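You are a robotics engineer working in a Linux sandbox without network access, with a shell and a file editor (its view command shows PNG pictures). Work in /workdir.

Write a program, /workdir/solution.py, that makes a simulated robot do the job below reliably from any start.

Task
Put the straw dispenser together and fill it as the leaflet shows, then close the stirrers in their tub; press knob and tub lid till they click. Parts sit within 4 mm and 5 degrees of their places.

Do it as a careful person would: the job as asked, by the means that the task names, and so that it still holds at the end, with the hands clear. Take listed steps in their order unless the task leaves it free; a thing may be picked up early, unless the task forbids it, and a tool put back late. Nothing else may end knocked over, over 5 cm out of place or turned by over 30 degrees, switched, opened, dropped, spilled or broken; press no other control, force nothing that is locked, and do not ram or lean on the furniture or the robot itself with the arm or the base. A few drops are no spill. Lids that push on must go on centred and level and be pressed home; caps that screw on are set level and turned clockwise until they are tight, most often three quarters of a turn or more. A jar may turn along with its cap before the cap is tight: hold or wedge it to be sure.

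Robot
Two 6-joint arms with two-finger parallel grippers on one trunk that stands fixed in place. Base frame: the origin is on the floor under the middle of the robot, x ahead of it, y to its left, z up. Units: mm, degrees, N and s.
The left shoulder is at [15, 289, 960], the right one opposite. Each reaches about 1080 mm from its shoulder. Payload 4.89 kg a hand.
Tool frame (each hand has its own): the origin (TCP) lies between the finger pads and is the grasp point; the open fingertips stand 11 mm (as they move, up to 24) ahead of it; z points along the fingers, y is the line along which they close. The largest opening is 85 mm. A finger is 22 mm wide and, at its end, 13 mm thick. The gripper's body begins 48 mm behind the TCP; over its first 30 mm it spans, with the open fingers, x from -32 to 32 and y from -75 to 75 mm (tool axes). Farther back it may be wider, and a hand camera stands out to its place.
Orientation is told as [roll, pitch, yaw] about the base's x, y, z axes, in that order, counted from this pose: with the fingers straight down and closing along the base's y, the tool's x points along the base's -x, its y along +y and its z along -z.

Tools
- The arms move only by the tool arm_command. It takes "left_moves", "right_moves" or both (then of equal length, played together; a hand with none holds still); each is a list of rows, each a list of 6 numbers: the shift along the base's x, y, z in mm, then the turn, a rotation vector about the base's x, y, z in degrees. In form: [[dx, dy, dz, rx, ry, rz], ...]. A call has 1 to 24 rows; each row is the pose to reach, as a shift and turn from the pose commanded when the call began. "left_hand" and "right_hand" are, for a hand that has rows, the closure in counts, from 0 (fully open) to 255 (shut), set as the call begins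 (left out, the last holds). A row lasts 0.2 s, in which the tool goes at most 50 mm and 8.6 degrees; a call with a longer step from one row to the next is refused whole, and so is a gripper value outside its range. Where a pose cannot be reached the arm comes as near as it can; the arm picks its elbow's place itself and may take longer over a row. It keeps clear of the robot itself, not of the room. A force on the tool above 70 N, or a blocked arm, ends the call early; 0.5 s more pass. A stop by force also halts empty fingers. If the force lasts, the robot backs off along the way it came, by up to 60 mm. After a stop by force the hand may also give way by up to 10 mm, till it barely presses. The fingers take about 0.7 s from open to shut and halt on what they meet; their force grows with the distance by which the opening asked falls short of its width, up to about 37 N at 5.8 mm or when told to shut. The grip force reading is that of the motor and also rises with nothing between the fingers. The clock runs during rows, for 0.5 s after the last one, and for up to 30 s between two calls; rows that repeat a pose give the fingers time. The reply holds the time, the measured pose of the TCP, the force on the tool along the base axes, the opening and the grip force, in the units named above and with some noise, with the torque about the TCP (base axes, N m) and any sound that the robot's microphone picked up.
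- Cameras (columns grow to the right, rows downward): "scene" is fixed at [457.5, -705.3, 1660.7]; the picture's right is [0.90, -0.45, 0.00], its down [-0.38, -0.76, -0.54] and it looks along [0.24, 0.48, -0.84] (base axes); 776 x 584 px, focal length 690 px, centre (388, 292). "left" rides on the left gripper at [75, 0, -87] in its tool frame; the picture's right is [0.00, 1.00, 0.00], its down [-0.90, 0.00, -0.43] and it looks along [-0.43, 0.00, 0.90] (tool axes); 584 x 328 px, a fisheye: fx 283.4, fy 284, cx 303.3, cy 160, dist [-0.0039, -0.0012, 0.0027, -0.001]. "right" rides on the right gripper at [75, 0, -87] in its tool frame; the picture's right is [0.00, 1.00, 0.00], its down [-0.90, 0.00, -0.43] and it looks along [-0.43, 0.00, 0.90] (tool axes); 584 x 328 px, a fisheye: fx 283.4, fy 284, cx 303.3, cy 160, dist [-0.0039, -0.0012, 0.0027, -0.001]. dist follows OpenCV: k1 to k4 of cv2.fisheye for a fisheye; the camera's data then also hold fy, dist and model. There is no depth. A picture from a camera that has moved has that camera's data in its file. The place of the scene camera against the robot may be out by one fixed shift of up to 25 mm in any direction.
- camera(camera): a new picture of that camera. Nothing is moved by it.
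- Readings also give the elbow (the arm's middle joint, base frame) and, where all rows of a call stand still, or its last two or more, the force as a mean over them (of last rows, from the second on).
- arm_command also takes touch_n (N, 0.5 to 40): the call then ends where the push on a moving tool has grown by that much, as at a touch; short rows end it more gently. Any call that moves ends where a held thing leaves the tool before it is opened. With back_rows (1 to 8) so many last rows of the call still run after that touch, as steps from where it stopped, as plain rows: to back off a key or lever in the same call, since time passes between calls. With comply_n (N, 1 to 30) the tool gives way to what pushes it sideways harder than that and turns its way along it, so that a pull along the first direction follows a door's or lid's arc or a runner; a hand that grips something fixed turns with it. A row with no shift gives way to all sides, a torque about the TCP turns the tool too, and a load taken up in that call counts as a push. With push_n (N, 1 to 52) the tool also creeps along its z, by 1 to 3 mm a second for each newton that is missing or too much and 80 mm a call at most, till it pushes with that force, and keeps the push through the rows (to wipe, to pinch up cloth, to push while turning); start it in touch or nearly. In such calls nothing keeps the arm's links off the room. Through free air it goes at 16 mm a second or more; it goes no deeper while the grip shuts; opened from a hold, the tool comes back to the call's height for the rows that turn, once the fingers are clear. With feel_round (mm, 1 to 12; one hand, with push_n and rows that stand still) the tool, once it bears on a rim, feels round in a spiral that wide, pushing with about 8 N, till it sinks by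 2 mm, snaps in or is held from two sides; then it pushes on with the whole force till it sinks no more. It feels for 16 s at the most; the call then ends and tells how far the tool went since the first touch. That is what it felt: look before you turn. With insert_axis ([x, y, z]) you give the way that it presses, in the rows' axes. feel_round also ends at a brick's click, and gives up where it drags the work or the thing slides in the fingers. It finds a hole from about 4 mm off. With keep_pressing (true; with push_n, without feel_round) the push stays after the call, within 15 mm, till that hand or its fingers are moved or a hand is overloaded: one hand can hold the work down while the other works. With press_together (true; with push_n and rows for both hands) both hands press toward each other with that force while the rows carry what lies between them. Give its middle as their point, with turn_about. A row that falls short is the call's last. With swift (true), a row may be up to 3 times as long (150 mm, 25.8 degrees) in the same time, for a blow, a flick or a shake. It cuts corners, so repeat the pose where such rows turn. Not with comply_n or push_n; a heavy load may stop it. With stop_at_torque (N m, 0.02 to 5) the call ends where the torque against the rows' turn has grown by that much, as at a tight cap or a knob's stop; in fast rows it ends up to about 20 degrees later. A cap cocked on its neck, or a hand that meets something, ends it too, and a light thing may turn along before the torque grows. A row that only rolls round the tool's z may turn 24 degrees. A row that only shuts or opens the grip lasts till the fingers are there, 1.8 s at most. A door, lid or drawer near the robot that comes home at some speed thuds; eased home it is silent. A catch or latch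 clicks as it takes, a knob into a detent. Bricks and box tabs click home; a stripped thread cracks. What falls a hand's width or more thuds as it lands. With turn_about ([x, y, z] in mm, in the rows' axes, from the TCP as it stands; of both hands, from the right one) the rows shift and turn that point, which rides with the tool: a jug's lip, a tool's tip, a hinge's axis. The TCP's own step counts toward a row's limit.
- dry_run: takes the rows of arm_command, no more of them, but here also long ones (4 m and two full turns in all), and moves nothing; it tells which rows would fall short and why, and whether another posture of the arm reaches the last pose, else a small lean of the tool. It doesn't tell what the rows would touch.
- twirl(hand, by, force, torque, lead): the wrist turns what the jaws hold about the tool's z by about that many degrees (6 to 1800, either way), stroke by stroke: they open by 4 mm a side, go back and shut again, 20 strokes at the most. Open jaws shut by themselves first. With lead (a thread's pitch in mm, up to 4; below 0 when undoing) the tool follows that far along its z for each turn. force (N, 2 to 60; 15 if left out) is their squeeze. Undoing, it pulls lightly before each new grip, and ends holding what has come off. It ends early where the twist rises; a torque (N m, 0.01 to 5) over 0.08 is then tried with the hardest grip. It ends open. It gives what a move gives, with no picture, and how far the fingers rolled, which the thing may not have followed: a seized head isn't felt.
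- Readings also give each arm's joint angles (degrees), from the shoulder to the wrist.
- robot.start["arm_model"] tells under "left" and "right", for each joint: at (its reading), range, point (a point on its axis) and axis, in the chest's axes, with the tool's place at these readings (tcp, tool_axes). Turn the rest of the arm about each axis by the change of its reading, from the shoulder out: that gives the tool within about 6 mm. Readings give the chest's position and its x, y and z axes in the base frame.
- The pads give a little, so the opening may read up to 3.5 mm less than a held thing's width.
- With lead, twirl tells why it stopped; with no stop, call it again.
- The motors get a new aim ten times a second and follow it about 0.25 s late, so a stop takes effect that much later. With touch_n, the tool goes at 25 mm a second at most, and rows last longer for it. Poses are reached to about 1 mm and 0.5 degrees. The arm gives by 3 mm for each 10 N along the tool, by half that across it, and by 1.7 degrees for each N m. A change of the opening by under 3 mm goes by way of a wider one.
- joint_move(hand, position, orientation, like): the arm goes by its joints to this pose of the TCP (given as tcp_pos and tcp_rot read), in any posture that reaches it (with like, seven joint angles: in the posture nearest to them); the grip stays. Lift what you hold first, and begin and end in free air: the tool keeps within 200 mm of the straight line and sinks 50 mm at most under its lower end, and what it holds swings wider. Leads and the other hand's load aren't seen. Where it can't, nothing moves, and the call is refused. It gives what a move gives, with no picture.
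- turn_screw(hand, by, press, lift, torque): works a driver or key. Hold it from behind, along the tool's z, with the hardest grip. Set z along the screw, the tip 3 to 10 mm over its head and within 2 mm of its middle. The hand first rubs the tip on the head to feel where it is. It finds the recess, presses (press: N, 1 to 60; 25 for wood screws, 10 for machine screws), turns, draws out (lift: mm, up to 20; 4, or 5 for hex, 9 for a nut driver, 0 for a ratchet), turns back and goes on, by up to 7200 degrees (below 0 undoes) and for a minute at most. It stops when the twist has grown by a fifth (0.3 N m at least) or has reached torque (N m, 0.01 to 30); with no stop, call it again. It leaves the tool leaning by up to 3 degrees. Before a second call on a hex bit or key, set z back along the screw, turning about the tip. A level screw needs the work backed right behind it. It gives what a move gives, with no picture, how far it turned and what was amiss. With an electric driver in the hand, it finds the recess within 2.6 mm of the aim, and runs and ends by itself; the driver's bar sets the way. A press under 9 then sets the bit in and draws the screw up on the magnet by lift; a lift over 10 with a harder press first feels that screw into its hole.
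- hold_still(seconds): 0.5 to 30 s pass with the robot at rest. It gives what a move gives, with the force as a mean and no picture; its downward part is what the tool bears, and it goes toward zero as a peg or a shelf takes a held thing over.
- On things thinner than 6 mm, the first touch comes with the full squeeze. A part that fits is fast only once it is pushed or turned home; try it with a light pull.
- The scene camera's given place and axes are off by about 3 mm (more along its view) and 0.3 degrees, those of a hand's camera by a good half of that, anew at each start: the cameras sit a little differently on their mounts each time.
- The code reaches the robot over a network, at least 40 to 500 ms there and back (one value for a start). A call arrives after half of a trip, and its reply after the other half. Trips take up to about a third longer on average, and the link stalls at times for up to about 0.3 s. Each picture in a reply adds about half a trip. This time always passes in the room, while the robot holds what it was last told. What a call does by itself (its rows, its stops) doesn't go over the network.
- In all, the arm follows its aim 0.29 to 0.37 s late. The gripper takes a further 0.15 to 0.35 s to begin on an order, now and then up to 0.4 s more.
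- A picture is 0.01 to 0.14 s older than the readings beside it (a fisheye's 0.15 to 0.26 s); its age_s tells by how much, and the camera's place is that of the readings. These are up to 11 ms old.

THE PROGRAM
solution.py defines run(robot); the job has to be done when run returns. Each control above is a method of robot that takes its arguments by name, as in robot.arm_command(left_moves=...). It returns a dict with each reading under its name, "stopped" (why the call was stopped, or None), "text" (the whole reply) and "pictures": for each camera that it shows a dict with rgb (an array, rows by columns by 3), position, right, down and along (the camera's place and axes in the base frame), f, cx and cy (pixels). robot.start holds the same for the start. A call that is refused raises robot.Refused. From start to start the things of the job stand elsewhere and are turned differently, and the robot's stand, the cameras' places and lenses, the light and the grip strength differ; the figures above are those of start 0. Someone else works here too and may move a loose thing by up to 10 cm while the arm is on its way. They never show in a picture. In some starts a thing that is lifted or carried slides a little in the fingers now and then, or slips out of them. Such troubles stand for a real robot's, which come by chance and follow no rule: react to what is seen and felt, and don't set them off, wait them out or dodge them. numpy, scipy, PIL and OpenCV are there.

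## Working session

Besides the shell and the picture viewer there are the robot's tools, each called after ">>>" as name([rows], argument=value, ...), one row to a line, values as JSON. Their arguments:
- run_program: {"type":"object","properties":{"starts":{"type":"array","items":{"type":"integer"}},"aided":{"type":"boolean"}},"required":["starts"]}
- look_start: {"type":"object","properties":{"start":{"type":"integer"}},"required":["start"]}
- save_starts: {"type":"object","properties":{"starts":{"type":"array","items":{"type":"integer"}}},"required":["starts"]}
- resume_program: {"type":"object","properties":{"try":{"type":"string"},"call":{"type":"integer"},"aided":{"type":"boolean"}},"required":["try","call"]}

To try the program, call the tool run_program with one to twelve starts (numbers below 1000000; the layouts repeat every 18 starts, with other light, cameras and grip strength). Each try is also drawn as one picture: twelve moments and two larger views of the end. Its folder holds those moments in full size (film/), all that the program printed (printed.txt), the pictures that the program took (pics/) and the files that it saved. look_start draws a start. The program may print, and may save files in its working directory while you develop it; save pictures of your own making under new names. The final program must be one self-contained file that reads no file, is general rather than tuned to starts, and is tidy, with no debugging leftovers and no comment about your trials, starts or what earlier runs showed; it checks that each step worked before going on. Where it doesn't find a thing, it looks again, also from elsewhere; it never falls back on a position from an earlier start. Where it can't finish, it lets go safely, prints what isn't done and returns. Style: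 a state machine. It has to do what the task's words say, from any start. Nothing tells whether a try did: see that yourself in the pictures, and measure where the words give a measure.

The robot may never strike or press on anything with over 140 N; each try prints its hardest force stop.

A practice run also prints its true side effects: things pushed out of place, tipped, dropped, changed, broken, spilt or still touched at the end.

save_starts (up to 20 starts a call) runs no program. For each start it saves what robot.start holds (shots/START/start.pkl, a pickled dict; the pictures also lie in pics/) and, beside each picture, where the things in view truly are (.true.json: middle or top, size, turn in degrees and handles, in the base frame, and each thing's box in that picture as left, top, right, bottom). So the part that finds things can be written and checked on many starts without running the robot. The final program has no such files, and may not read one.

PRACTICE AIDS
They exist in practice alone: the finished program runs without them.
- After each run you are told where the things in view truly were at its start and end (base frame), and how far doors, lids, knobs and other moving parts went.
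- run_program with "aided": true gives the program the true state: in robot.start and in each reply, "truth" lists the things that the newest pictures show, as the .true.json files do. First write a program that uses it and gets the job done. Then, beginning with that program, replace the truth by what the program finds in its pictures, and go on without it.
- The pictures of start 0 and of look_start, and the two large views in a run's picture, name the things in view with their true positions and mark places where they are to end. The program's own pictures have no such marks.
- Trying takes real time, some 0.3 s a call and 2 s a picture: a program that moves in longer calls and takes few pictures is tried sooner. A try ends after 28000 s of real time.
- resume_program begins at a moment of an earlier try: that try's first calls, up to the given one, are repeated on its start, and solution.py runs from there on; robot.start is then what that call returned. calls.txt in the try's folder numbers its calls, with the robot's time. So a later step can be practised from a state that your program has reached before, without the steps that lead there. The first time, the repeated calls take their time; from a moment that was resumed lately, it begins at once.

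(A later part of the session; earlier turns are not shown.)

```bash
cd /workdir && sed -n 1,420p src/70_job.py
```

```text
# ---------------------------------------------------------------- the job, as a state machine

LOOKOUTS = {"right": [(520, -130, 0), (720, -130, 0), (800, -380, 20), (740, -380, 0), (520, -380, 0)],
            "left": [(520, 30, 0), (720, 30, 0), (800, 280, 20), (740, 280, 0), (520, 280, 0)]}
BENCH = (390, 1020, -680, 560)
KITS = [[STRAWS, ["roller"], ["knob"], ["trough"]], [["cover"], ["tub"], ["bundle"], ["lid"], ["window"]]]
CASE_PLAY = (1, 1, 0, 0, 0, 0.3)
CAMERA_PLAY = (1, 1, 1, 0.1, 0.1, 0.1)
CASE_WEIGHT = 13.0
GIVE = 0.35                 # of the arm, in mm for each N
LID_TOP, LID_PRESS = 12 * Z, 35
NUDGES = [(0, 0), (1, 0), (0, 1), (0, -1), (-1, 0)]
PATIENCE = 16               # troubles with one part before giving up
SURVEYS = 6                 # and looks over the whole table for it


def around(T, reach, further=0):
    return T[0, 3] - reach, T[0, 3] + reach + further, T[1, 3] - reach, T[1, 3] + reach


class Astray(Trouble):
    """A thing is not where it was thought to be."""


class Caught(Trouble):
    """A part did not go home; the next attempt aims a little differently."""


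class Misheld(Trouble):
    """A part cannot be set in as it now sits in the fingers."""


FAULTS = (Trouble, ArithmeticError, LookupError, TypeError, ValueError, cv2.error)      # a fit can break down, too


class Job:
    """Each state does one step, checks it and returns the next state. Trouble leads to recover."""

    def __init__(self, robot):
        self.cell = Cell(robot)
        self.todo = list(ORDER)
        self.arm = self.cell.arms["right"]
        self.plan = Plan(np.inf)
        self.homes = {}             # where things stood at the first look
        self.station = None         # where the case is being moved to
        self.views = []             # close pictures of the part in turn
        self.watched = False        # whether the other hand stands by with its camera
        self.way_out = []           # poses that lead the hand back into free air
        self.surveyed = False       # whether the table is believed to be as last seen
        self.retake = False         # whether the load is to be set down and taken anew
        self.calibrated = set()
        self.troubles = collections.Counter()
        self.catches = collections.Counter()
        self.surveys = collections.Counter()
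        self.away = 1               # along the case, away from the end of a long part that caught last

    def run(self):
        state = self.survey
        while state:
            try:
                state = state()
            except FAULTS as trouble:
                print(f"{self.name}, {state.__name__}: {trouble}")
                self.surveyed &= not isinstance(trouble, Astray)
                self.troubles[self.name] += 1
                self.catches[self.name] += isinstance(trouble, Caught)
                self.retake = isinstance(trouble, Misheld) or self.troubles[self.name] % 5 == 0
                state = self.recover if self.troubles[self.name] < PATIENCE else self.give_up

    @property
    def name(self):
        return self.todo[0] if self.todo else "end"

    @property
    def part(self):
        return RESCUES[self.name] if self.plan.then else part_of(self.name)

    @property
    def shape(self):
        return self.cell.shape(self.name)

    @property
    def base(self):
        """The frame in which the seat of the part in turn is given."""
        return self.station if self.name == "case" else self.cell.poses["case"]

    @property
    def latched(self):
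        return bool(self.todo) and self.part.clicks and self.cell.clicked

    def aim(self, back=0.0, offset=np.eye(4)):
        """The tool pose that has the held part at its seat (back=0) or at its entry (back=1), or offset from there."""
        a, b = self.part.nudge * np.array(NUDGES[self.catches[self.name] % len(NUDGES)])
        nudge = shift(0, b, a) if self.part.entry[0] else shift(self.away * a, min(b, 1), 0)
        return self.base @ shift(*back * self.part.entry) @ nudge @ self.part.seat @ offset @ self.arm.grasp

    def holding(self):
        return self.part.fills(self.arm.opening)

    # ------------------------------------------------------------ finding

    def note(self, names, views, region, before, yaws=None):
        """Find things that look alike: in their region, or else anywhere on the bench and perhaps toppled.
        What is not in turn and shows nowhere clearly is taken to be where it was a moment ago."""
        cell, names, best = self.cell, [name for name in names if name not in self.cell.fitted], []
        hints = [before[name] for name in names if name in before]
        for where in (region, BENCH) if names else ():
            shape, count = cell.shape(names[0]), len(names)
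            fits = find(shape, views, where, cell.blockers(*names), count + 3, yaws, hints, where is BENCH)[:count]
            if len(fits) == count and (not best or fits[-1].share > best[-1].share + 0.05):
                best = fits
            if best and best[-1].share > (0.7 if shape.radius < 150 else 0.45):
                break
        can_wait = len(hints) == len(names) and self.name not in names
        if best and best[-1].share > (0.25 if names == BOARDS else 0.55 if can_wait else 0.4):
            cell.poses.update(zip(names, sorted((fit.pose for fit in best), key=lambda T: T[0, 3])))
        elif can_wait:
            cell.poses.update({name: before[name] for name in names if name in PLANKS})
        else:
            raise Astray(f"the {names[0].split()[0]} is not to be seen")

    def survey(self):
        """Look over the whole table, from other places each time, and closer where a part was last seen."""
        cell, views, aside = self.cell, [], 35 * self.surveys[self.name] % 90
        self.surveys[self.name] += 1
        if self.surveys[self.name] > SURVEYS:
            return self.give_up
        for side, lookouts in LOOKOUTS.items():
            arm = cell.arms[side]
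            cell.park(cell.other(arm))
            for x, y, tilt in lookouts:
                cell.travel(arm, shift(x - aside, y + aside, 1080) @ turn(y=-tilt) @ DOWN, 85)
                views.append(arm.look())
        if self.name in cell.poses:
            x, y = cell.poses[self.name][:2, 3]
            for spot in ((x - 50, y - 40, TABLE), (x + 50, y, TABLE), (x - 30, y + 60, TABLE)):
                views.append(cell.view(self.arm, np.array(spot), 0, 240))
        before, cell.poses = cell.poses, {}
        try:
            self.note(BOARDS, views, BENCH, before)
            for name, T in zip(BOARDS, sorted((cell.poses[name] for name in BOARDS), key=lambda T: T[1, 3])):
                cell.poses[name] = T if T[0, 0] > 0 else T @ turn(z=180)
            middle = (cell.poses[BOARDS[0]] + cell.poses[BOARDS[1]]) / 2
            self.note(["case"], views, around(middle, 230), before)
            self.note(["leaflet"], views, around(shift(x=290) @ middle, 170), before, range(-10, 11))
            for board, kit in zip(BOARDS, KITS):
                for names in kit:
                    self.note(names, views, around(cell.poses[board], 230, 60), before)
        finally:
            cell.poses = before | cell.poses
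        self.homes, self.surveyed = self.homes or dict(cell.poses), True
        return self.arrange

    def confirm(self, name, views, fit, hiders=()):
        """Take over a fit at a thing's known place or a better one beside it, unless it is poor or far off."""
        cell, shape = self.cell, self.cell.shape(name)
        for other in find(shape, views, around(fit.pose, 125), cell.blockers(name) + list(hiders), 2)[:1]:
            off = gap_between(other.pose, fit.pose, shape)
            if other.share > max(fit.share + 0.1, 0.5) and off > 6:
                fit, cell.poses[name] = other, other.pose
                if off > 14:
                    raise Astray(f"the {name} has moved")
        if fit.share < 0.4:
            raise Astray(f"the {name} is not where it was")
        cell.poses[name] = fit.pose

    def gauge(self, arm):
        """Measure the case from close by, and with it how this hand's camera sits on its mount."""
        cell, shape, case = self.cell, self.cell.shape("case"), self.cell.poses["case"]
        views = [cell.view(arm, place(case, np.array([x, 0, 70.0])), heading(case) + yaw, 130)
                 for x, yaw in ((-90, 90), (40, 90), (-30, 0))]
        self.confirm("case", views, refine(shape, case, views, shape.play, cell.blockers("case"), ROUGH))
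        cell.poses["case"] = refine(shape, cell.poses["case"], views, shape.play, cell.blockers("case"), PATIENT,
                                    calibrate=arm.side not in self.calibrated).pose
        self.calibrated.add(arm.side)

    def case_views(self, view, hiders=()):
        """Measure the case in the hand's own view and in the other hand's, and make both agree about it."""
        cell, shape = self.cell, self.cell.shape("case")
        views = [view] + ([cell.other(self.arm).look()] if self.watched else [])
        blockers = cell.blockers("case") + list(hiders)
        self.confirm("case", views, refine(shape, cell.poses["case"], views, CASE_PLAY, blockers, ROUGH), hiders)
        case = cell.poses["case"]
        fits = [refine(shape, case, [view], CAMERA_PLAY, blockers, pivot=inv(case) @ view.frame) for view in views]
        return [view.displaced(case @ inv(fit.pose)) for view, fit in zip(views, fits)]

    # ------------------------------------------------------------ one part after the other

    def arrange(self):
        """Move the case first if a hand could not get at every seat."""
        self.todo = [name for name in self.todo if name != "case"]
        upright = [name for name in self.todo if not shape_of(name).toppled(self.cell.poses[name])]
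        self.station = best_station(self.cell, upright) if "cover" in self.todo else None
        if self.station is not None:
            self.todo.insert(0, "case")
        return self.choose

    def choose(self):
        if not self.todo:
            return self.finish
        self.plan = plan(self.cell, self.name, self.base, self.cell.fitted if self.name == "case" else ())
        if self.plan.side is None and self.name in RESCUES:
            self.plan = plan_handover(self.cell, self.name)
        if self.plan.side is None and self.name != "case":
            self.plan = plan_home(self.cell, self.name, self.homes[self.name])
        if self.plan.side is None:
            raise Astray("no hand can take it to its seat")
        self.arm = self.cell.arms[self.plan.side]
        for arm in (self.cell.other(self.arm), self.arm):
            if arm.side not in self.calibrated:
                self.gauge(arm)
                return self.choose
        return self.locate

    def locate(self):
        cell, T = self.cell, self.cell.poses[self.name]
        top = place(T, self.shape.middle * (1 if self.shape.toppled(T) else np.array([1, 1, 1.7])))
        self.views = [cell.view(self.arm, top, heading(T) + 90, 110, aside) for aside in (-30, 30)]
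        self.confirm(self.name, self.views, pin_down(self.shape, T, self.views, cell.blockers(self.name)))
        side = self.arm.side
        self.choose()
        return self.pick if self.arm.side == side else self.locate

    def pick(self):
        cell, arm, part, T, hold = self.cell, self.arm, self.part, self.plan.pose, self.plan.hold
        cell.travel(arm, T @ hold @ APPROACH, self.plan.opening)
        view, blockers, play = arm.look(), cell.blockers(self.name), self.shape.play_at(T)
        if refine(self.shape, T, [view], play / 4, blockers, ROUGH).share < 0.35:
            raise Astray("it is not where it was")
        T = refine(self.shape, T, self.views + [view], play, blockers).pose
        arm.settle(T @ hold @ APPROACH)
        self.way_out = [arm.aim]
        if (self.sidle(T) if part is RESCUES["window"] else arm.feel(T @ hold, 6)) > 2:
            cell.snags.append(T @ hold)
            raise Astray("the fingers met something on the way down")
        arm.grip(part.width - part.squeeze)
        if not self.holding():
            raise Astray(f"the fingers closed to {arm.opening:.1f} mm")
        off = (inv(T @ hold) @ arm.tool)[:3, 3]
        arm.load, arm.grasp = self.name, hold @ shift(off[0], 0, off[2])
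        del cell.poses[self.name]
        self.way_out = []
        arm.follow([raised(arm.aim, 18 if self.name == "case" else 35)], 8, rest=2)
        if self.name == "case" and arm.force[2] > -CASE_WEIGHT / 2:
            raise Misheld("it has not come off the table")
        return self.hand_over if self.plan.then else self.carry if self.plan.home is None else self.put_back

    def sidle(self, T):
        """A lying window all but fills the open fingers: one goes down beside its bar and nudges it, and only then
        the other swings down past its far edge. Returns by how much the first one was held up."""
        arm, start, down = self.arm, T @ SIDLE @ self.plan.hold, T[:3, 1]
        arm.follow([shift(*-20 * down) @ start], 10)
        short = arm.feel(shift(*8 * down) @ start, 3, 2) - 10
        arm.feel(shift(*-7 * unit(T[:3, 2] * [1, 1, 0])) @ arm.aim, 5, 2)
        tip = arm.aim @ inv(self.plan.hold) @ shift(0, -3, 84)
        arm.send(paced([arm.aim, tip @ turn(x=12) @ inv(tip) @ arm.aim], 2, 1.5), touch_n=3)
        arm.feel(shift(*5 * down) @ arm.aim, 3, 1)
        return short

    def hand_over(self):
        """Hold the part out, and take it the usual way with the other hand."""
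        cell, giver, taker, then = self.cell, self.arm, self.cell.other(self.arm), self.plan.then
        part, first = part_of(self.name), self.plan
        cell.park(taker)
        cell.travel(giver, then.pose @ giver.grasp)
        cell.travel(taker, then.pose @ then.hold @ RETREAT, then.opening)
        taker.feel(then.pose @ then.hold, 4)
        taker.grip(part.width - part.squeeze)
        if not part.fills(taker.opening):
            taker.grip(then.opening)
            taker.follow([taker.aim @ RETREAT], 10)
            raise Misheld("the other hand has missed it")
        giver.load, taker.load, taker.grasp = None, self.name, inv(then.pose) @ taker.aim
        self.arm, self.plan, self.watched = taker, then._replace(pose=first.pose), False
        giver.grip(first.opening)
        giver.follow([giver.aim @ RETREAT], 10)
        return self.carry

    def carry(self):
        if apart(self.arm.aim, self.aim(back=1))[0] > 10:
            self.cell.park(self.cell.other(self.arm))
            self.watched = False
            self.cell.travel(self.arm, self.aim(back=1))
        if not self.holding():
            raise Astray("it has left the fingers")
        return self.insert if self.name == "case" else self.align

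    def align(self):
        """Measure the case, and how the part sits in the fingers."""
        cell, arm = self.cell, self.arm
        view = arm.look()
        self.watched = self.watched or cell.stand_by(arm, view, [self.aim(back=0.5), self.aim()])
        views = self.case_views(view, moved(arm.held, self.shape.solids))
        fits = []
        for swing in (0, -14, 14, -27, 27, -40, 40):
            grasp = arm.grasp @ turn(y=swing)
            fits.append(track(self.shape, arm.tool @ inv(grasp), views, GRIP_PLAY, GRIP_LEEWAY, cell.blockers(), grasp))
            if fits[0].share > 0.5:
                break
        fit = max(fits, key=lambda fit: fit.share + 0.1 * (fit is fits[0]))
        if fit.share < 0.3:
            raise Trouble("it is not to be seen in the fingers")
        pitch = step_between(arm.held, fit.pose)[3:] @ self.base[:3, 1]
        self.away = np.sign(pitch) if abs(pitch) > 1.5 else self.away
        arm.grasp = inv(fit.pose) @ arm.tool
        if max(apart(arm.grasp, self.plan.hold)) > 5:
            cost, drop = seating(self.part, arm.side, arm.grasp, self.base, cell.solids() + ROOM)
            if cost == np.inf:
                raise Misheld("it has slid too far in the fingers")
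            self.plan = self.plan._replace(drop=drop)
        arm.settle(self.aim(back=1))
        return self.thread if self.part.dip else self.centre if self.part.room else self.insert

    def thread(self):
        """Dip one end of a long part in and feel for the side there; only then bring the other end in."""
        arm, dip = self.arm, self.part.dip
        self.way_out = [self.aim(back=1)]
        start, end = (self.aim(offset=shift(x, 0, dip.height) @ turn(y=dip.pitch)) for x in (-dip.reach, dip.reach + 1))
        arm.follow([raised(start, 14), start], 4)
        arm.feel(end, 2.5, 0.5)
        touched_at = np.clip((inv(self.base) @ arm.held)[0, 3], 0.5 - dip.reach, dip.reach)
        arm.grasp = shift(touched_at - dip.play) @ arm.grasp
        arm.follow([self.aim(offset=shift(z=dip.height) @ turn(y=dip.pitch))], 2)
        if arm.feel(self.aim(offset=shift(z=dip.height - 14)), dip.force, 1.5) > 3:
            raise Caught("it caught on the way in")
        return self.insert

    def centre(self):
        """Where the seat leaves room at both ends: just over it, feel for the side away from the hand, and go back."""
        arm, room, hover = self.arm, self.part.room, shift(z=3)
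        self.way_out = [self.aim(back=1)]
        if arm.feel(self.aim(offset=hover), self.part.push) > 3:
            raise Caught("it caught on the way in")
        self.way_out.insert(0, arm.aim)
        side = 1 if (arm.grasp @ APPROACH)[0, 3] < 0 else -1
        off = room - arm.feel(self.aim(offset=hover @ shift(2 * side * room)), 2.5, 0.5)
        if abs(off) > room - 2:
            raise Caught("the side of the case is not where it should be")
        arm.grasp = shift(side * off) @ arm.grasp
        arm.follow([self.aim(offset=hover)], 2)
        return self.insert

    def insert(self):
        arm, part = self.arm, self.part
        self.way_out = [self.aim(back=1)]
        beyond = 0 if self.plan.drop or self.name in STRAWS else 2 + GIVE * part.push
        goal = raised(self.aim(back=-beyond / norm(part.entry)), self.plan.drop)
        short = arm.feel(goal, part.push) - beyond
        if self.latched:
            return self.release
        if not self.holding():
            raise Astray("it has left the fingers")
        if short > 3 and self.name != "case":
            raise Caught(f"it caught {short:.1f} mm short of its seat")
        if self.name == "knob":
            raise Caught("it did not click")
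        return self.release

    def release(self):
        arm = self.arm
        self.let_go(self.part.width + self.part.loosen)
        if self.name == "trough":
            front = -self.base[:3, 1]
            way = 11 + (self.base @ self.part.seat @ arm.grasp - arm.tool)[:3, 3] @ front
            arm.feel(shift(*way * front) @ arm.aim, 2.5, 1)
            arm.follow([shift(*-4 * front) @ arm.aim], 5)
        self.withdraw()
        return self.tick_off if self.latched else self.press if self.name == "lid" else self.check

    def press(self):
        """Push the lid home with the shut fingertips."""
        arm, top = self.arm, place(self.base @ self.part.seat, LID_TOP)
        above = shift(*(top - arm.aim[:3, 3]) * [1, 1, 0]) @ arm.aim
        arm.follow([above], 10, width=0, rest=4)
        self.way_out = [above]
        arm.feel(raised(above, top[2] + fingertip(0) - 2 - GIVE * LID_PRESS - above[2, 3]), LID_PRESS)
        arm.follow([above], 8)
        self.way_out = []
        arm.grip(self.part.opening)
        if not self.latched:
            raise Caught("it did not click")
        return self.tick_off

    def let_go(self, opening):
        arm = self.arm
        if arm.force[2] > 4:
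            arm.follow([arm.tool @ shift(z=-0.5)], 5)
        arm.grip(opening)
        self.cell.poses[arm.load], arm.load, self.way_out = arm.held, None, [arm.aim @ APPROACH]

    def withdraw(self):
        self.arm.follow([self.arm.aim @ APPROACH], 10, rest=2)
        self.way_out = []

    def check(self):
        """See that the part lies at its place; if it is seen elsewhere, it is taken up again. Deep in the case, out of
        the fingers' reach, so little of it shows that a free fit wanders: there its outline at the seat decides."""
        cell, arm, name, part = self.cell, self.arm, self.name, self.part
        if name == "case":
            cell.poses[name] = shift(*cell.poses[name][:2, 3], TABLE) @ turn(z=heading(cell.poses[name]))
            self.todo.pop(0)
            self.gauge(arm)
            return self.choose
        views = self.case_views(arm.look())
        rest, blockers = self.base @ part.rest, cell.blockers(name, *STRAWS)
        leeway, middle = part.slack * (self.shape.play > 0), shift(*self.shape.middle)
        for yaw in (None, 90, 0):
            if yaw is not None:
                views.append(cell.view(arm, place(rest, self.shape.middle * [1, 1, 2]), heading(rest) + yaw, 150))
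            fit = track(self.shape, rest, views, 0.3 * leeway, leeway, blockers)
            seated = np.all(np.abs(step_between(np.eye(4), inv(rest @ middle) @ fit.pose @ middle)) < part.slack)
            if seated and fit.share > part.shows:
                return self.tick_off
        cell.poses[name] = fit.pose
        out_of_reach = plan(cell, name, self.base).side is None
        if out_of_reach and refine(self.shape, rest, views, 0.1 * leeway, blockers).share > part.shows:
            return self.tick_off
        if fit.share > 0.45:
```

```bash
cd /workdir && sed -n 420,520p src/70_job.py && cat src/40_arm.py
```

```text
        if fit.share > 0.45:
            raise Trouble("it does not lie at its place")
        raise Astray("it is not to be seen at its place")

    def tick_off(self):
        del self.cell.poses[self.name]
        self.cell.fitted[self.name], self.cell.clicked = self.part.rest, False
        self.todo.pop(0)
        return self.choose

    # ------------------------------------------------------------ trouble and the end

    def back_out(self):
        """Bring the hand back into free air, open unless it holds the part."""
        arm = self.arm
        if arm.load and not self.holding():
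            self.cell.poses[arm.load], arm.load, self.surveyed = self.plan.pose, None, False
        if self.way_out:
            if not arm.load:
                arm.grip(max(self.plan.opening, arm.opening))
            way, self.way_out = self.way_out, []
            arm.follow(way, 8, rest=2)

    def over_seat(self):
        """Whether the load would fall on to its seat if it left the fingers."""
        if self.arm.load in (None, "case", "knob") or self.plan.then:
            return False
        return norm((self.arm.aim - self.aim())[:2, 3]) < 25

    def recover(self):
        cell, arm = self.cell, self.arm
        over_seat = self.over_seat()
        self.back_out()
        if self.latched:
            return self.insert if arm.load else self.tick_off
        if over_seat and not arm.load:
            cell.poses[self.name], self.surveyed = self.base @ self.part.rest, True
            return self.choose if self.part.clicks else self.check
        if not arm.load:
            return self.choose if self.surveyed or not self.todo else self.survey
        if self.retake or self.plan.then or self.plan.home is not None:
            return self.put_back
        if not self.surveyed and arm.load != "case":
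            self.watched = False
            self.gauge(cell.other(arm))
            cell.park(cell.other(arm))
            self.surveyed = True
        return self.carry

    def put_back(self):
        """Set the load down where it was taken up or where it belongs, to take it anew."""
        cell, arm = self.cell, self.arm
        spot = self.plan.pose if self.plan.home is None else self.plan.home
        T = spot @ arm.grasp
        cell.park(cell.other(arm))
        self.watched = False
        cell.travel(arm, raised(T, 18 if arm.load == "case" else 35))
        self.way_out = [arm.aim]
        arm.feel(raised(T, -4), 4)
        self.let_go(self.plan.opening)
        self.withdraw()
        cell.poses[self.name] = spot
        return self.choose if self.surveyed else self.survey

    def put_down(self):
        """Lower the load on to whatever is under it."""
        self.arm.feel(raised(self.arm.aim, TABLE - self.arm.aim[2, 3]), 4)
        self.let_go(self.part.opening)
        self.withdraw()

    def clear_table(self):
        for arm in (self.cell.other(self.arm), self.arm):
            self.cell.park(arm)

    def finish(self):
        self.clear_table()
        print("The dispenser is put together and filled, and the stirrer tub is closed.")

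    def give_up(self):
        for step in (self.back_out, self.put_back, self.put_down, self.clear_table):
            try:
                if self.arm.load or step in (self.back_out, self.clear_table):
                    step()
            except FAULTS as trouble:
                print(f"{step.__name__}: {trouble}")
        print("Not done:", ", ".join(self.todo) or "parking the arms")


def run(robot):
    Job(robot).run()


# ---------------------------------------------------------------- arms

JOINT_RANGE = np.array([[-170, 170], [-95, 112], [14, 154], [-66, 273], [20, 160], [-175, 175]], float)
SHOULDER = np.array([60.0, -420.0, 960.0])
MIRRORS = {"right": np.eye(4), "left": np.diag([1.0, -1, 1, 1])}


def joints_for(side, T):
    """Joint angles (elbow up, wrist over the tool) for a tool pose; None out of reach."""
    T = MIRRORS[side] @ T
    x, z = T[:3, 0], T[:3, 2]
    wrist = T[:3, 3] - 242 * z - SHOULDER
    distance = np.hypot(*wrist[:2])
    if distance < 200:
        return None
    pan = np.arctan2(wrist[1], wrist[0]) - np.arcsin(134 / distance)
    ahead, aside = np.array([np.cos(pan), np.sin(pan), 0]), np.array([-np.sin(pan), np.cos(pan), 0])
    link = unit(np.cross(z, aside))
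    out, up = (wrist - 100 * link) @ ahead, (wrist - 100 * link)[2]
    cos = (out ** 2 + up ** 2 - 425 ** 2 - 392 ** 2) / (2 * 425 * 392)
    if abs(cos) > 1:
        return None
    elbow = np.arccos(cos)
    lift = np.arctan2(out, up) - np.arctan2(392 * np.sin(elbow), 425 + 392 * cos)
    q = np.degrees([pan, lift, elbow, lift + elbow + np.arctan2(link[2], link @ ahead),
                    np.arccos(z @ aside), np.arctan2(np.cross(x, link) @ z, -link @ x)])
    return q if np.all((q > JOINT_RANGE[:, 0] + 2) & (q < JOINT_RANGE[:, 1] - 2)) else None


def arm_frames(side, q):
    """Frames at the elbow, the three wrist joints and the tool."""
    elbow = shift(*SHOULDER) @ turn(z=q[0]) @ turn(y=q[1]) @ shift(0, 7, 425)
    first = elbow @ turn(y=q[2]) @ shift(z=392)
    second = first @ turn(y=-q[3]) @ shift(y=127)
    third = second @ shift(x=100) @ turn(x=90 - q[4])
    tool = third @ turn(z=-q[5]) @ shift(z=-242) @ DOWN
    return [MIRRORS[side] @ frame @ MIRRORS[side] for frame in (elbow, first, second, third, tool)]


def arm_solids(side, q):
    """Solids that hold the upper arm, the forearm and the wrist."""
    elbow, first, second, third, _ = arm_frames(side, q)
    out = MIRRORS[side][1, 1]
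    return [box((-58, -115 + 75 * out, -270), (58, 115 + 75 * out, 58), elbow),
            box((-45, -45, -392), (45, 45, 0), first), box((-44, -60 + 25 * out, -44), (44, 60 + 25 * out, 44), first),
            box((-58, -44, -44), (58, 44, 44), second), box((-42, -42, -100), (42, 42, 58), third)]


def paced(poses, speed, spin=7.0):
    """Rows along a chain of poses: at most speed mm and spin degrees each, easing in and out."""
    steps = [step_between(a, b) for a, b in zip(poses, poses[1:])]
    lengths = np.array([max(norm(s[:3]) / speed, norm(s[3:]) / spin) + 1e-6 for s in steps])
    marks = np.r_[0, np.cumsum(lengths)]
    count = int(np.ceil(marks[-1])) + (2 if speed > 12 and marks[-1] > 0.5 else 0)
    rates = np.minimum(1, np.minimum(np.arange(count) + 1, count - np.arange(count)) / 3 + (speed <= 12))
    while rates.sum() < marks[-1]:
        rates = np.insert(rates, count // 2, 1)
    rows = []
    for mark in np.cumsum(rates) / rates.sum() * marks[-1]:
        k = min(np.searchsorted(marks, mark) - 1, len(steps) - 1)
        rows.append(stepped(poses[k], steps[k] * (mark - marks[k]) / lengths[k]))
    return rows


class Arm:
    """One arm with its gripper and camera."""

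    def __init__(self, cell, side):
        self.cell, self.side = cell, side
        self.lens = Lens()
        self.aim = self.tool
        self.load = None            # name of the held thing
        self.grasp = None           # the tool's pose in that thing's frame
        self.open_view = None       # some view with the fingers open, to plan others by

    def reading(self, name):
        return self.cell.readings[f"{self.side}_{name}"]

    @property
    def tool(self):
        T = shift(*self.reading("tcp_pos"))
        T[:3, :3] = Rotation.from_euler("xyz", self.reading("tcp_rot"), degrees=True).as_matrix()
        return T @ DOWN

    @property
    def opening(self):
        return float(np.clip(self.reading("opening"), 0, 85))

    @property
    def joints(self):
        return np.delete(self.reading("joint angles"), 2)

    @property
    def force(self):
        return np.array(self.cell.readings.get(f"{self.side}_mean force", self.reading("ft_force")))

    @property
    def held(self):
        """The pose of the held thing."""
        return self.tool @ inv(self.grasp)

    @property
    def carried(self):
        """The solids of the held thing in the tool's frame."""
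        return moved(inv(self.grasp), shape_of(self.load).solids) if self.load else []

    @property
    def solids(self):
        return moved(self.tool, hand_solids(round(self.opening))) + arm_solids(self.side, self.joints)

    def send(self, poses, width=None, **options):
        """One call. Returns why it was cut short, or None."""
        options[f"{self.side}_moves"] = [step_between(self.aim, T).tolist() for T in poses]
        if width is not None:
            options[f"{self.side}_hand"] = int(np.clip(round(255 - 3 * width), 0, 255))
        reply = self.cell.call("arm_command", **options)
        short = "short" in reply["text"] and not reply["stopped"]
        self.aim = self.tool if reply["stopped"] or short else poses[-1]
        return reply["stopped"] or ("fell short" if short else None)

    def follow(self, poses, speed=45, spin=7.0, width=None, rest=1):
        rows = paced([self.aim] + poses, speed, spin)
        rows += rows[-1:] * rest
        for k in range(0, len(rows), 24):
            stopped = self.send(rows[k:k + 24], width)
            if stopped:
                raise Trouble(f"the {self.side} arm was stopped: {stopped}")

    def settle(self, T):
        """Go to a pose close by, and trim the aim if the tool comes to rest well off it."""
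        for _ in range(3):
            self.follow([T], 12, rest=2)
            error = step_between(self.tool, T)
            if np.abs(error[:3]).max() < 0.65 and np.abs(error[3:]).max() < 0.4:
                break
            self.aim = stepped(T, -0.6 * error)

    def feel(self, T, force, speed=5):
        """Go straight to T, but stop at a touch. Returns how much of the way is left."""
        way = unit(T[:3, 3] - self.aim[:3, 3])
        rows = paced([self.aim, T], speed) + [T] * 2
        stopped = any(self.send(rows[k:k + 24], touch_n=force) for k in range(0, len(rows), 24))
        left = float((T[:3, 3] - self.tool[:3, 3]) @ way)
        if stopped:
            self.aim = shift(*-left * way) @ T
        return left

    def grip(self, width):
        self.send([self.aim] * 3, width)

    def look(self):
        picture = self.cell.robot.camera(camera=self.side)["pictures"][self.side]
        view = View(picture, self.lens, self.tool, round(self.opening), self.cell.other(self).solids)
        if self.opening > 80:
            self.open_view = view
        return view
```

```bash
cd /workdir && cat src/30_vision.py
```

```text
# ---------------------------------------------------------------- seeing

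def sample(image, uv):
    uv = (uv - 0.5).astype(np.float32)
    return cv2.remap(image, uv[..., 0], uv[..., 1], cv2.INTER_LINEAR, borderMode=cv2.BORDER_REPLICATE)


def hidden(points, eye, solids):
    """Which points have one of the solids between them and the eye."""
    if not solids:
        return np.zeros(len(points), bool)
    frames, halves = (np.array(column) for column in zip(*solids))
    start = frames[:, :3, :3].transpose(0, 2, 1) @ (np.c_[points.T, eye] - frames[:, :3, 3:])
    start, ray, halves = start[..., :-1], start[..., -1:] - start[..., :-1] + 1e-9, halves[..., None] - 0.6
    enter, leave = (-halves - start) / ray, (halves - start) / ray
    near, far = np.minimum(enter, leave).max(1), np.maximum(enter, leave).min(1)
    return np.any((far > np.maximum(near, 0)) & (near < 1), 0)


class Lens:
    """What is learnt about a hand camera: the colour of white and the error of its mount."""

    def __init__(self):
        self.white = None
        self.mount = np.zeros(6)
        self.certainty = np.diag(1 / np.array([2, 2, 3.5, 0.25, 0.25, 0.25]) ** 2)


class View:
    """A hand camera's picture, with the parts that the gripper hides masked."""

    def __init__(self, picture, lens, tool, opening, others=()):
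        self.lens, self.tool, self.others = lens, tool, list(others)
        self.given = shift(*picture["position"])
        self.given[:3, :3] = np.c_[picture["right"], picture["down"], picture["along"]]
        self.focal = np.array([picture["f"], picture.get("fy", picture["f"])])
        self.centre = np.array([picture["cx"], picture["cy"]])
        self.dist = np.r_[np.asarray(picture["dist"])[::-1], 1]
        rgb = picture["rgb"].astype(np.float32)
        self.free = self.unmasked(rgb.shape[:2], opening)
        if lens.white is None:
            pixels = rgb[self.free > 0]
            low, high = np.percentile(pixels.sum(1), [72, 92])
            lens.white = np.median(pixels[(pixels.sum(1) >= low) & (pixels.sum(1) <= high)], 0)
        self.image = cv2.GaussianBlur(rgb / lens.white, (0, 0), 0.6)

    @property
    def frame(self):
        return self.given @ twist(self.lens.mount)

    def project(self, points):
        local = place(inv(self.frame), points)
        radius = np.hypot(local[..., 0], local[..., 1]) + 1e-9
        angle = np.minimum(np.arctan2(radius, local[..., 2]), 1.5)
        scale = angle * np.polyval(self.dist, angle ** 2) / radius
        return self.centre + self.focal * local[..., :2] * scale[..., None]

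    def unmasked(self, size, opening):
        rows, columns = np.mgrid[:size[0], :size[1]]
        free = (norm((np.dstack([columns, rows]) - self.centre) / self.focal) < 0.97).astype(np.uint8)
        for solid in hand_solids(opening)[:11]:
            uv = self.project(place(self.tool, wire([solid], 12)))
            cv2.fillConvexPoly(free, cv2.convexHull(uv.astype(np.int32)), 0)
        return cv2.erode(free, np.ones((11, 11), np.uint8), borderValue=0).astype(np.float32)

    def displaced(self, T):
        """The same camera, moved by T."""
        view = copy.copy(self)
        view.given, view.tool = T @ self.given, T @ self.tool
        return view

    def edges(self, shape, T, blockers=(), outline=None):
        """The outline of a shape at pose T as far as this view can show it, in base coordinates."""
        eye = self.frame[:3, 3]
        rows = (outline or shape.outline_at(T))(place(inv(T), eye))
        if not len(rows):
            return rows
        rows = np.c_[place(T, rows[:, :3]), rows[:, 3:6] @ T[:3, :3].T, place(T, rows[:, 6:9]), rows[:, 9:]]
        solids = list(blockers) + self.others + moved(T, shape.hiders)
        clear = sample(self.free, self.project(rows[None, :, :3]))[0] > 0.9
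        end_on = norm(np.cross(rows[:, 3:6], unit(rows[:, :3] - eye))) < 0.25
        return rows[clear & ~end_on & ~hidden(rows[:, :3], eye, solids)]

    def normals(self, rows):
        """Picture points of edge rows with their tangents and inward normals."""
        uv = self.project(rows[..., :3])
        tangent = unit(self.project(rows[..., :3] + 0.1 * rows[..., 3:6]) - uv)
        normal = tangent[..., ::-1] * [-1, 1]
        inwards = np.sum((self.project(rows[..., :3] + 0.1 * unit(rows[..., 6:9] - rows[..., :3])) - uv) * normal, -1)
        return uv, tangent, normal * np.where(inwards < 0, -1, 1)[..., None]

    def leverage(self, rows, frame):
        """By how many pixels each edge point moves along its normal for the six freedoms of a frame."""
        uv, _, normal = self.normals(rows)
        slope = np.stack([np.sum((self.project(rows[:, :3] + 0.1 * e) - uv) * normal, 1) for e in np.eye(3)], 1) * 10
        torque = np.radians(np.cross(rows[:, :3] - frame[:3, 3], slope))
        return np.c_[slope @ frame[:3, :3], torque @ frame[:3, :3]]


def response(step, colour):
    """How well steps in the picture agree with the expected colour steps."""
    return np.where(np.any(colour != 0, -1), np.sum(step * colour, -1), norm(step) / np.sqrt(3))


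def tinted(pixels, colour):
    """How far (0 to 1) pixels have the colour that is expected on the inner side of their edge."""
    excess = np.where(colour.max(-1) < 0, 0.62 - pixels.max(-1), np.sum((pixels - 0.5) * colour, -1))
    return np.where(colour.any(-1), np.clip(excess / 0.14, 0, 1), 1)


def match_edges(view, rows, reach):
    """For each edge point the offset, in pixels along its normal, of the likeliest step, and its strength."""
    uv, tangent, normal = view.normals(rows)
    offsets = np.arange(-reach - 1, reach + 1.01, 0.25)
    across = uv[:, None] + offsets[:, None] * normal[:, None]
    profile = np.mean([sample(view.image, across + k * tangent[:, None]) for k in (-1.5, 0, 1.5)], 0)
    slope = response(profile[:, 4:] - profile[:, :-4], rows[:, None, 9:]) / (0.3 + 0.7 * profile.mean((1, 2))[:, None])
    offsets = offsets[3:-3]
    before, here, after = slope[:, :-2], slope[:, 1:-1], slope[:, 2:]
    peak = (here >= after) & (here > before) & (here > 0.012)
    merit = np.where(peak, np.sqrt(np.abs(here)) * np.exp(-(offsets / reach) ** 2), 0)
    best = np.arange(len(rows)), merit.argmax(1)
    offset = offsets[best[1]] + 0.125 * (before - after)[best] / np.minimum((before - 2 * here + after)[best], -1e-9)
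    return uv, normal, np.where(peak[best], offset, reach), np.where(peak[best], here[best], 0)


class Fit:
    """A pose, and the share of the outline that the pictures bear out."""

    def __init__(self, pose, agreeing, count):
        self.pose, self.share, self.merit = pose, agreeing / (count + 3), agreeing - 0.4 * count


CLOSE = (5, 3.5, 2.5, 2, 1.5, 1.5)
ROUGH = (8, 5, 3.5, 2.5, 2, 2)
PATIENT = (8, 8, 5, 5, 3.5, 3.5, 2.5, 2.5, 2, 2, 1.5, 1.5)


def refine(shape, guess, views, play, blockers=(), reaches=CLOSE, pivot=np.eye(4), start=None, calibrate=False):
    """Fit a shape's pose to the edges in some views. play: how far each of its six freedoms, taken about the
    pivot, may be off. With calibrate, the mounts of the cameras are fitted along with it."""
    lenses = list({id(view.lens): view.lens for view in views}.values()) if calibrate else []
    mounts = [lens.mount.copy() for lens in lenses]
    prior = np.zeros((6 + 6 * len(lenses),) * 2)
    prior[:6, :6] = np.diag(1 / np.maximum(play, 1e-3) ** 2)
    for k, lens in enumerate(lenses, 1):
        prior[6 * k:6 * k + 6, 6 * k:6 * k + 6] = lens.certainty
    T = guess if start is None else start
    for reach in reaches:
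        errors = [step_between(np.eye(4), inv(guess @ pivot) @ T @ pivot)]
        errors += [lens.mount - mount for lens, mount in zip(lenses, mounts)]
        information, pull, agreeing, count = prior.copy(), -prior @ np.concatenate(errors), 0, 0
        for view in views:
            rows = view.edges(shape, T, blockers)
            if not len(rows):
                continue
            uv, normal, offset, strength = match_edges(view, rows, reach)
            jacobian = np.hstack([view.leverage(rows, T @ pivot)]
                                 + [-view.leverage(rows, view.frame) * (lens is view.lens) for lens in lenses])
            weight = np.minimum(strength / 0.06, 1) / (1 + (offset / (0.3 * reach)) ** 2)
            information += jacobian.T @ (jacobian * weight[:, None])
            pull += jacobian.T @ (offset * weight)
            tint = tinted(sample(view.image, (uv + (offset[:, None] + 2) * normal)[None])[0], rows[:, 9:])
            agreeing += np.sum((np.abs(offset) < 0.7 * reach) * np.minimum(strength / 0.025, 1) * tint)
            count += len(rows)
        change = np.linalg.solve(information, pull)
        T = T @ pivot @ twist(change[:6]) @ inv(pivot)
        for k, lens in enumerate(lenses, 1):
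            lens.mount = lens.mount + change[6 * k:6 * k + 6]
    covariance = np.linalg.inv(information)
    for k, lens in enumerate(lenses, 1):
        lens.certainty = np.linalg.inv(covariance[6 * k:6 * k + 6, 6 * k:6 * k + 6])
    return Fit(T, agreeing, count)


def evidence(shape, T, views, blockers):
    """How clearly the views show the piece that tells one end of a shape from the other."""
    total = 0
    for view in views if shape.telltale else ():
        rows = view.edges(shape, T, blockers, shape.telltale)
        if len(rows):
            _, _, offset, strength = match_edges(view, rows, 2.5)
            total += np.sum(np.minimum(strength, 0.2) * (np.abs(offset) < 1.5))
    return total


def refine_either_way(shape, guess, views, blockers=(), reaches=CLOSE):
    """The best of the fits from a guess and from the poses that look much like it."""
    play = shape.play_at(guess)
    fits = [refine(shape, shape.laid(guess), views, play, blockers, reaches)]
    fits += [refine(shape, shape.laid(fits[0].pose @ T), views, play, blockers, reaches) for T in shape.lookalikes]
    if shape.toppled(guess):
        fits.append(refine(shape, scatter(shape, guess, views, 1.5 * play, blockers), views, play, blockers))
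    return max(fits, key=lambda fit: fit.merit + 100 * evidence(shape, fit.pose, views, blockers))


def pin_down(shape, guess, views, blockers):
    """A fit in close views. The edge of a groove can pass for the outline, and the telltale then misses its mark:
    a shape that has one is tried from beside and at each of its levels as well."""
    fit = refine_either_way(shape, guess, views, blockers, ROUGH)
    if not shape.telltale:
        return fit
    starts = [shift(*fit.pose[:2, 3], level) @ turn(z=heading(fit.pose) + yaw) @ shift(y=y)
              for level, y, yaw in itertools.product(shape.levels, (-3, 0, 3), (-1.5, 0, 1.5))]
    fits = [fit] + [refine(shape, T, views, shape.play, blockers, ROUGH[2:]) for T in starts]
    return refine_either_way(shape, max(fits, key=lambda fit: fit.merit).pose, views, blockers, ROUGH[3:])


def scatter(shape, guess, views, play, blockers=(), pivot=np.eye(4)):
    """Try many poses around a guess, closing in on the one whose outline lies best on edges."""
    random = np.random.default_rng(0)
    best, play, frame = np.zeros(6), np.asarray(play, float), guess @ pivot
    for width, blur, tries in ((1.0, 4.0, 1500), (0.35, 2.5, 500), (0.15, 1.5, 400), (0.06, 1.0, 300)):
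        trials = best + random.normal(size=(tries, 6)) * play * width
        trials[0] = best
        spin = frame[:3, :3] @ Rotation.from_rotvec(trials[:, 3:], degrees=True).as_matrix()
        origin, back = place(frame, trials[:, :3])[:, None], inv(frame @ twist(best))
        score = -0.02 * np.sum((trials / np.maximum(play, 1e-3)) ** 2, 1)
        for view in views:
            rows = view.edges(shape, frame @ twist(best) @ inv(pivot), blockers)
            rows = rows[::len(rows) // 90 + 1]
            if not len(rows):
                continue
            local = place(back, rows[:, :3]), rows[:, 3:6] @ back[:3, :3].T, place(back, rows[:, 6:9])
            points, directions, inside = (vectors @ spin.transpose(0, 2, 1) for vectors in local)
            uv, _, normal = view.normals(np.concatenate([points + origin, directions, inside + origin], -1))
            image = cv2.GaussianBlur(view.image, (0, 0), 0.6 * blur)
            inner, outer = sample(image, uv + blur * normal), sample(image, uv - blur * normal)
            contrast = response(inner - outer, rows[:, 9:]) / (0.3 + 0.35 * (inner + outer).mean(-1))
            score += np.mean(np.tanh(contrast / 0.25) * sample(view.free, uv), 1) / len(views)
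        best = trials[score.argmax()]
    return frame @ twist(best) @ inv(pivot)


def track(shape, guess, views, play, leeway, blockers=(), pivot=np.eye(4)):
    """Fit a shape at its expected pose, or within the wider leeway where that agrees clearly better."""
    widely = functools.partial(refine, shape, guess, views, leeway, blockers, pivot=pivot)
    fits = [widely(start=scatter(shape, guess, views, leeway, blockers, pivot)), widely(ROUGH)]
    fits += [widely(start=fits[0].pose @ shift(x)) for x in (-8, -4, 4, 8) if shape.slim]
    far = max(fits, key=lambda fit: fit.share - 0.004 * apart(guess @ pivot, fit.pose @ pivot)[0])
    near = refine(shape, guess, views, play, blockers, pivot=pivot)
    return far if far.share > near.share + 0.06 else near


def search(shape, views, height, region, blockers, attitude, yaws, keep):
    """Look for a shape anywhere in a region (x0, x1, y0, y1), its origin at the given height.
    The outline is slid over views from above; returns (score, pose), the best first."""
    eye = place(inv(attitude), 2000 * Z)
    rows = shape.outline_at(attitude)(eye)
    rows = rows[~hidden(rows[:, :3], eye, shape.hiders)]
    points, inside = place(attitude, rows[:, :3]), place(attitude, rows[:, 6:9])
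    normal = np.cross(rows[:, 3:6] @ attitude[:3, :3].T, Z)
    level = norm(normal) > 0.4
    normal = unit(normal) * np.where(np.sum(normal * (inside - points), 1) < 0, -1, 1)[:, None]
    points, normal, colours = points[level], normal[level], rows[level, 9:]
    radius, cell = norm(points[:, :2]).max(), 2.5 if shape.radius < 150 else 4
    low = np.array(region[::2]) - radius - 4 * cell
    size = [fft.next_fast_len(int(n)) for n in (np.array(region[1::2]) + radius + 4 * cell - low) / cell]
    ground = np.stack(np.meshgrid(*(a + cell * np.arange(n) for a, n in zip(low, size)), indexing="ij"), -1)
    free = np.ones(size, np.uint8)
    for corners in (wire([solid], 500) for solid in blockers):
        if corners[:, 2].max() > BOARD + 4:
            cv2.fillConvexPoly(free, cv2.convexHull(((corners[:, :2] - low) / cell).astype(np.int32)[:, ::-1]), 0)
    kinds = np.c_[np.round(points[:, 2] / max(12, np.ptp(points[:, 2]) / 8)), colours]
    layers = []
    for kind in np.unique(kinds, axis=0):
        members = (kinds == kind).all(1)
        plane = np.dstack([ground, np.full(size, height + points[members, 2].mean())])
        total, weights = 0, 1e-3
        for view in views:
            uv = view.project(plane)
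            flat = cv2.GaussianBlur(sample(view.image, uv), (0, 0), 0.8)
            dx, dy = np.gradient(flat, axis=(0, 1))
            gradient = (dx + 1j * dy) / (0.3 + 0.7 * flat.mean(-1, keepdims=True))
            if kind[1:].any():
                field = gradient @ kind[1:]
                field *= cv2.dilate(tinted(flat, kind[1:]), np.ones((5, 5))) / (np.abs(field) + 0.05)
            else:
                field = np.mean(gradient ** 2, -1)
                field = field / (np.abs(field) + 0.02 ** 2)
            ray = view.frame[:3, 3] - plane
            weight = sample(view.free, uv) * (np.abs(ray[..., 2]) / norm(ray)) ** 6
            total, weights = total + weight * field, weights + weight
        layers.append((members, 1 if kind[1:].any() else 2, fft.fft2((free * total / weights).astype(np.complex64))))
    if yaws is None:
        period = 360 if shape.toppled(attitude) else 180 if shape.two_ended else max(shape.period, 1)
        yaws = np.arange(0, period, np.degrees(min(2.2 * cell / radius, 0.2)))
    best, best_yaw = np.full(size, -1.0), np.zeros(size)
    for yaw in yaws:
        spin, spectrum = np.exp(1j * np.radians(yaw)), 0
        for members, power, layer in layers:
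            spots = (points[members, 0] + 1j * points[members, 1]) * spin / cell
            kernel = np.zeros(size, np.complex64)
            np.add.at(kernel, (np.round(spots.real).astype(int), np.round(spots.imag).astype(int)),
                      ((normal[members, 0] + 1j * normal[members, 1]) * spin) ** power)
            spectrum = spectrum + layer * fft.fft2(kernel).conj()
        score = fft.ifft2(spectrum).real / len(points)
        best_yaw[score > best] = yaw
        best = np.maximum(best, score)
    best[((ground < region[::2]) | (ground > region[1::2])).any(-1)] = -1
    found = []
    for _ in range(keep):
        peak = np.unravel_index(best.argmax(), size)
        T = shift(*ground[peak], height) @ turn(z=best_yaw[peak]) @ attitude
        found.append((best[peak], T))
        offset = (ground - ground[peak]) @ turn(z=best_yaw[peak])[:2, :2]
        best[(np.abs(offset) < np.maximum(0.9 * np.abs(points[:, :2]).max(0), 9)).all(-1)] = -1
    return found


def find(shape, views, region, blockers=(), keep=4, yaws=None, hints=(), fallen=False):
    """Fits of a shape at different places in a region that no blocker takes up, the most convincing first."""
    postures = [(np.eye(4), level) for level in shape.levels]
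    postures += shape.fallen.postures if fallen and shape.fallen else []
    guesses, fits = [(0.45, T) for T in hints], []
    for attitude, level in postures:
        guesses += search(shape, views, level, region, blockers, attitude, yaws, keep)
    for score, T in guesses:
        fit = refine_either_way(shape, T, views, blockers, ROUGH)
        if not blockers or gap(moved(fit.pose, shape.solids), blockers) > -6:
            fits.append((fit.share + 0.7 * score, fit))
    distinct = []
    for _, fit in sorted(fits, key=lambda pair: -pair[0]):
        level_with = (moved(raised(other.pose, fit.pose[2, 3] - other.pose[2, 3]), shape.solids) for other in distinct)
        if all(gap(moved(fit.pose, shape.solids), solids) > 3 for solids in level_with):
            distinct.append(fit)
    return distinct
```

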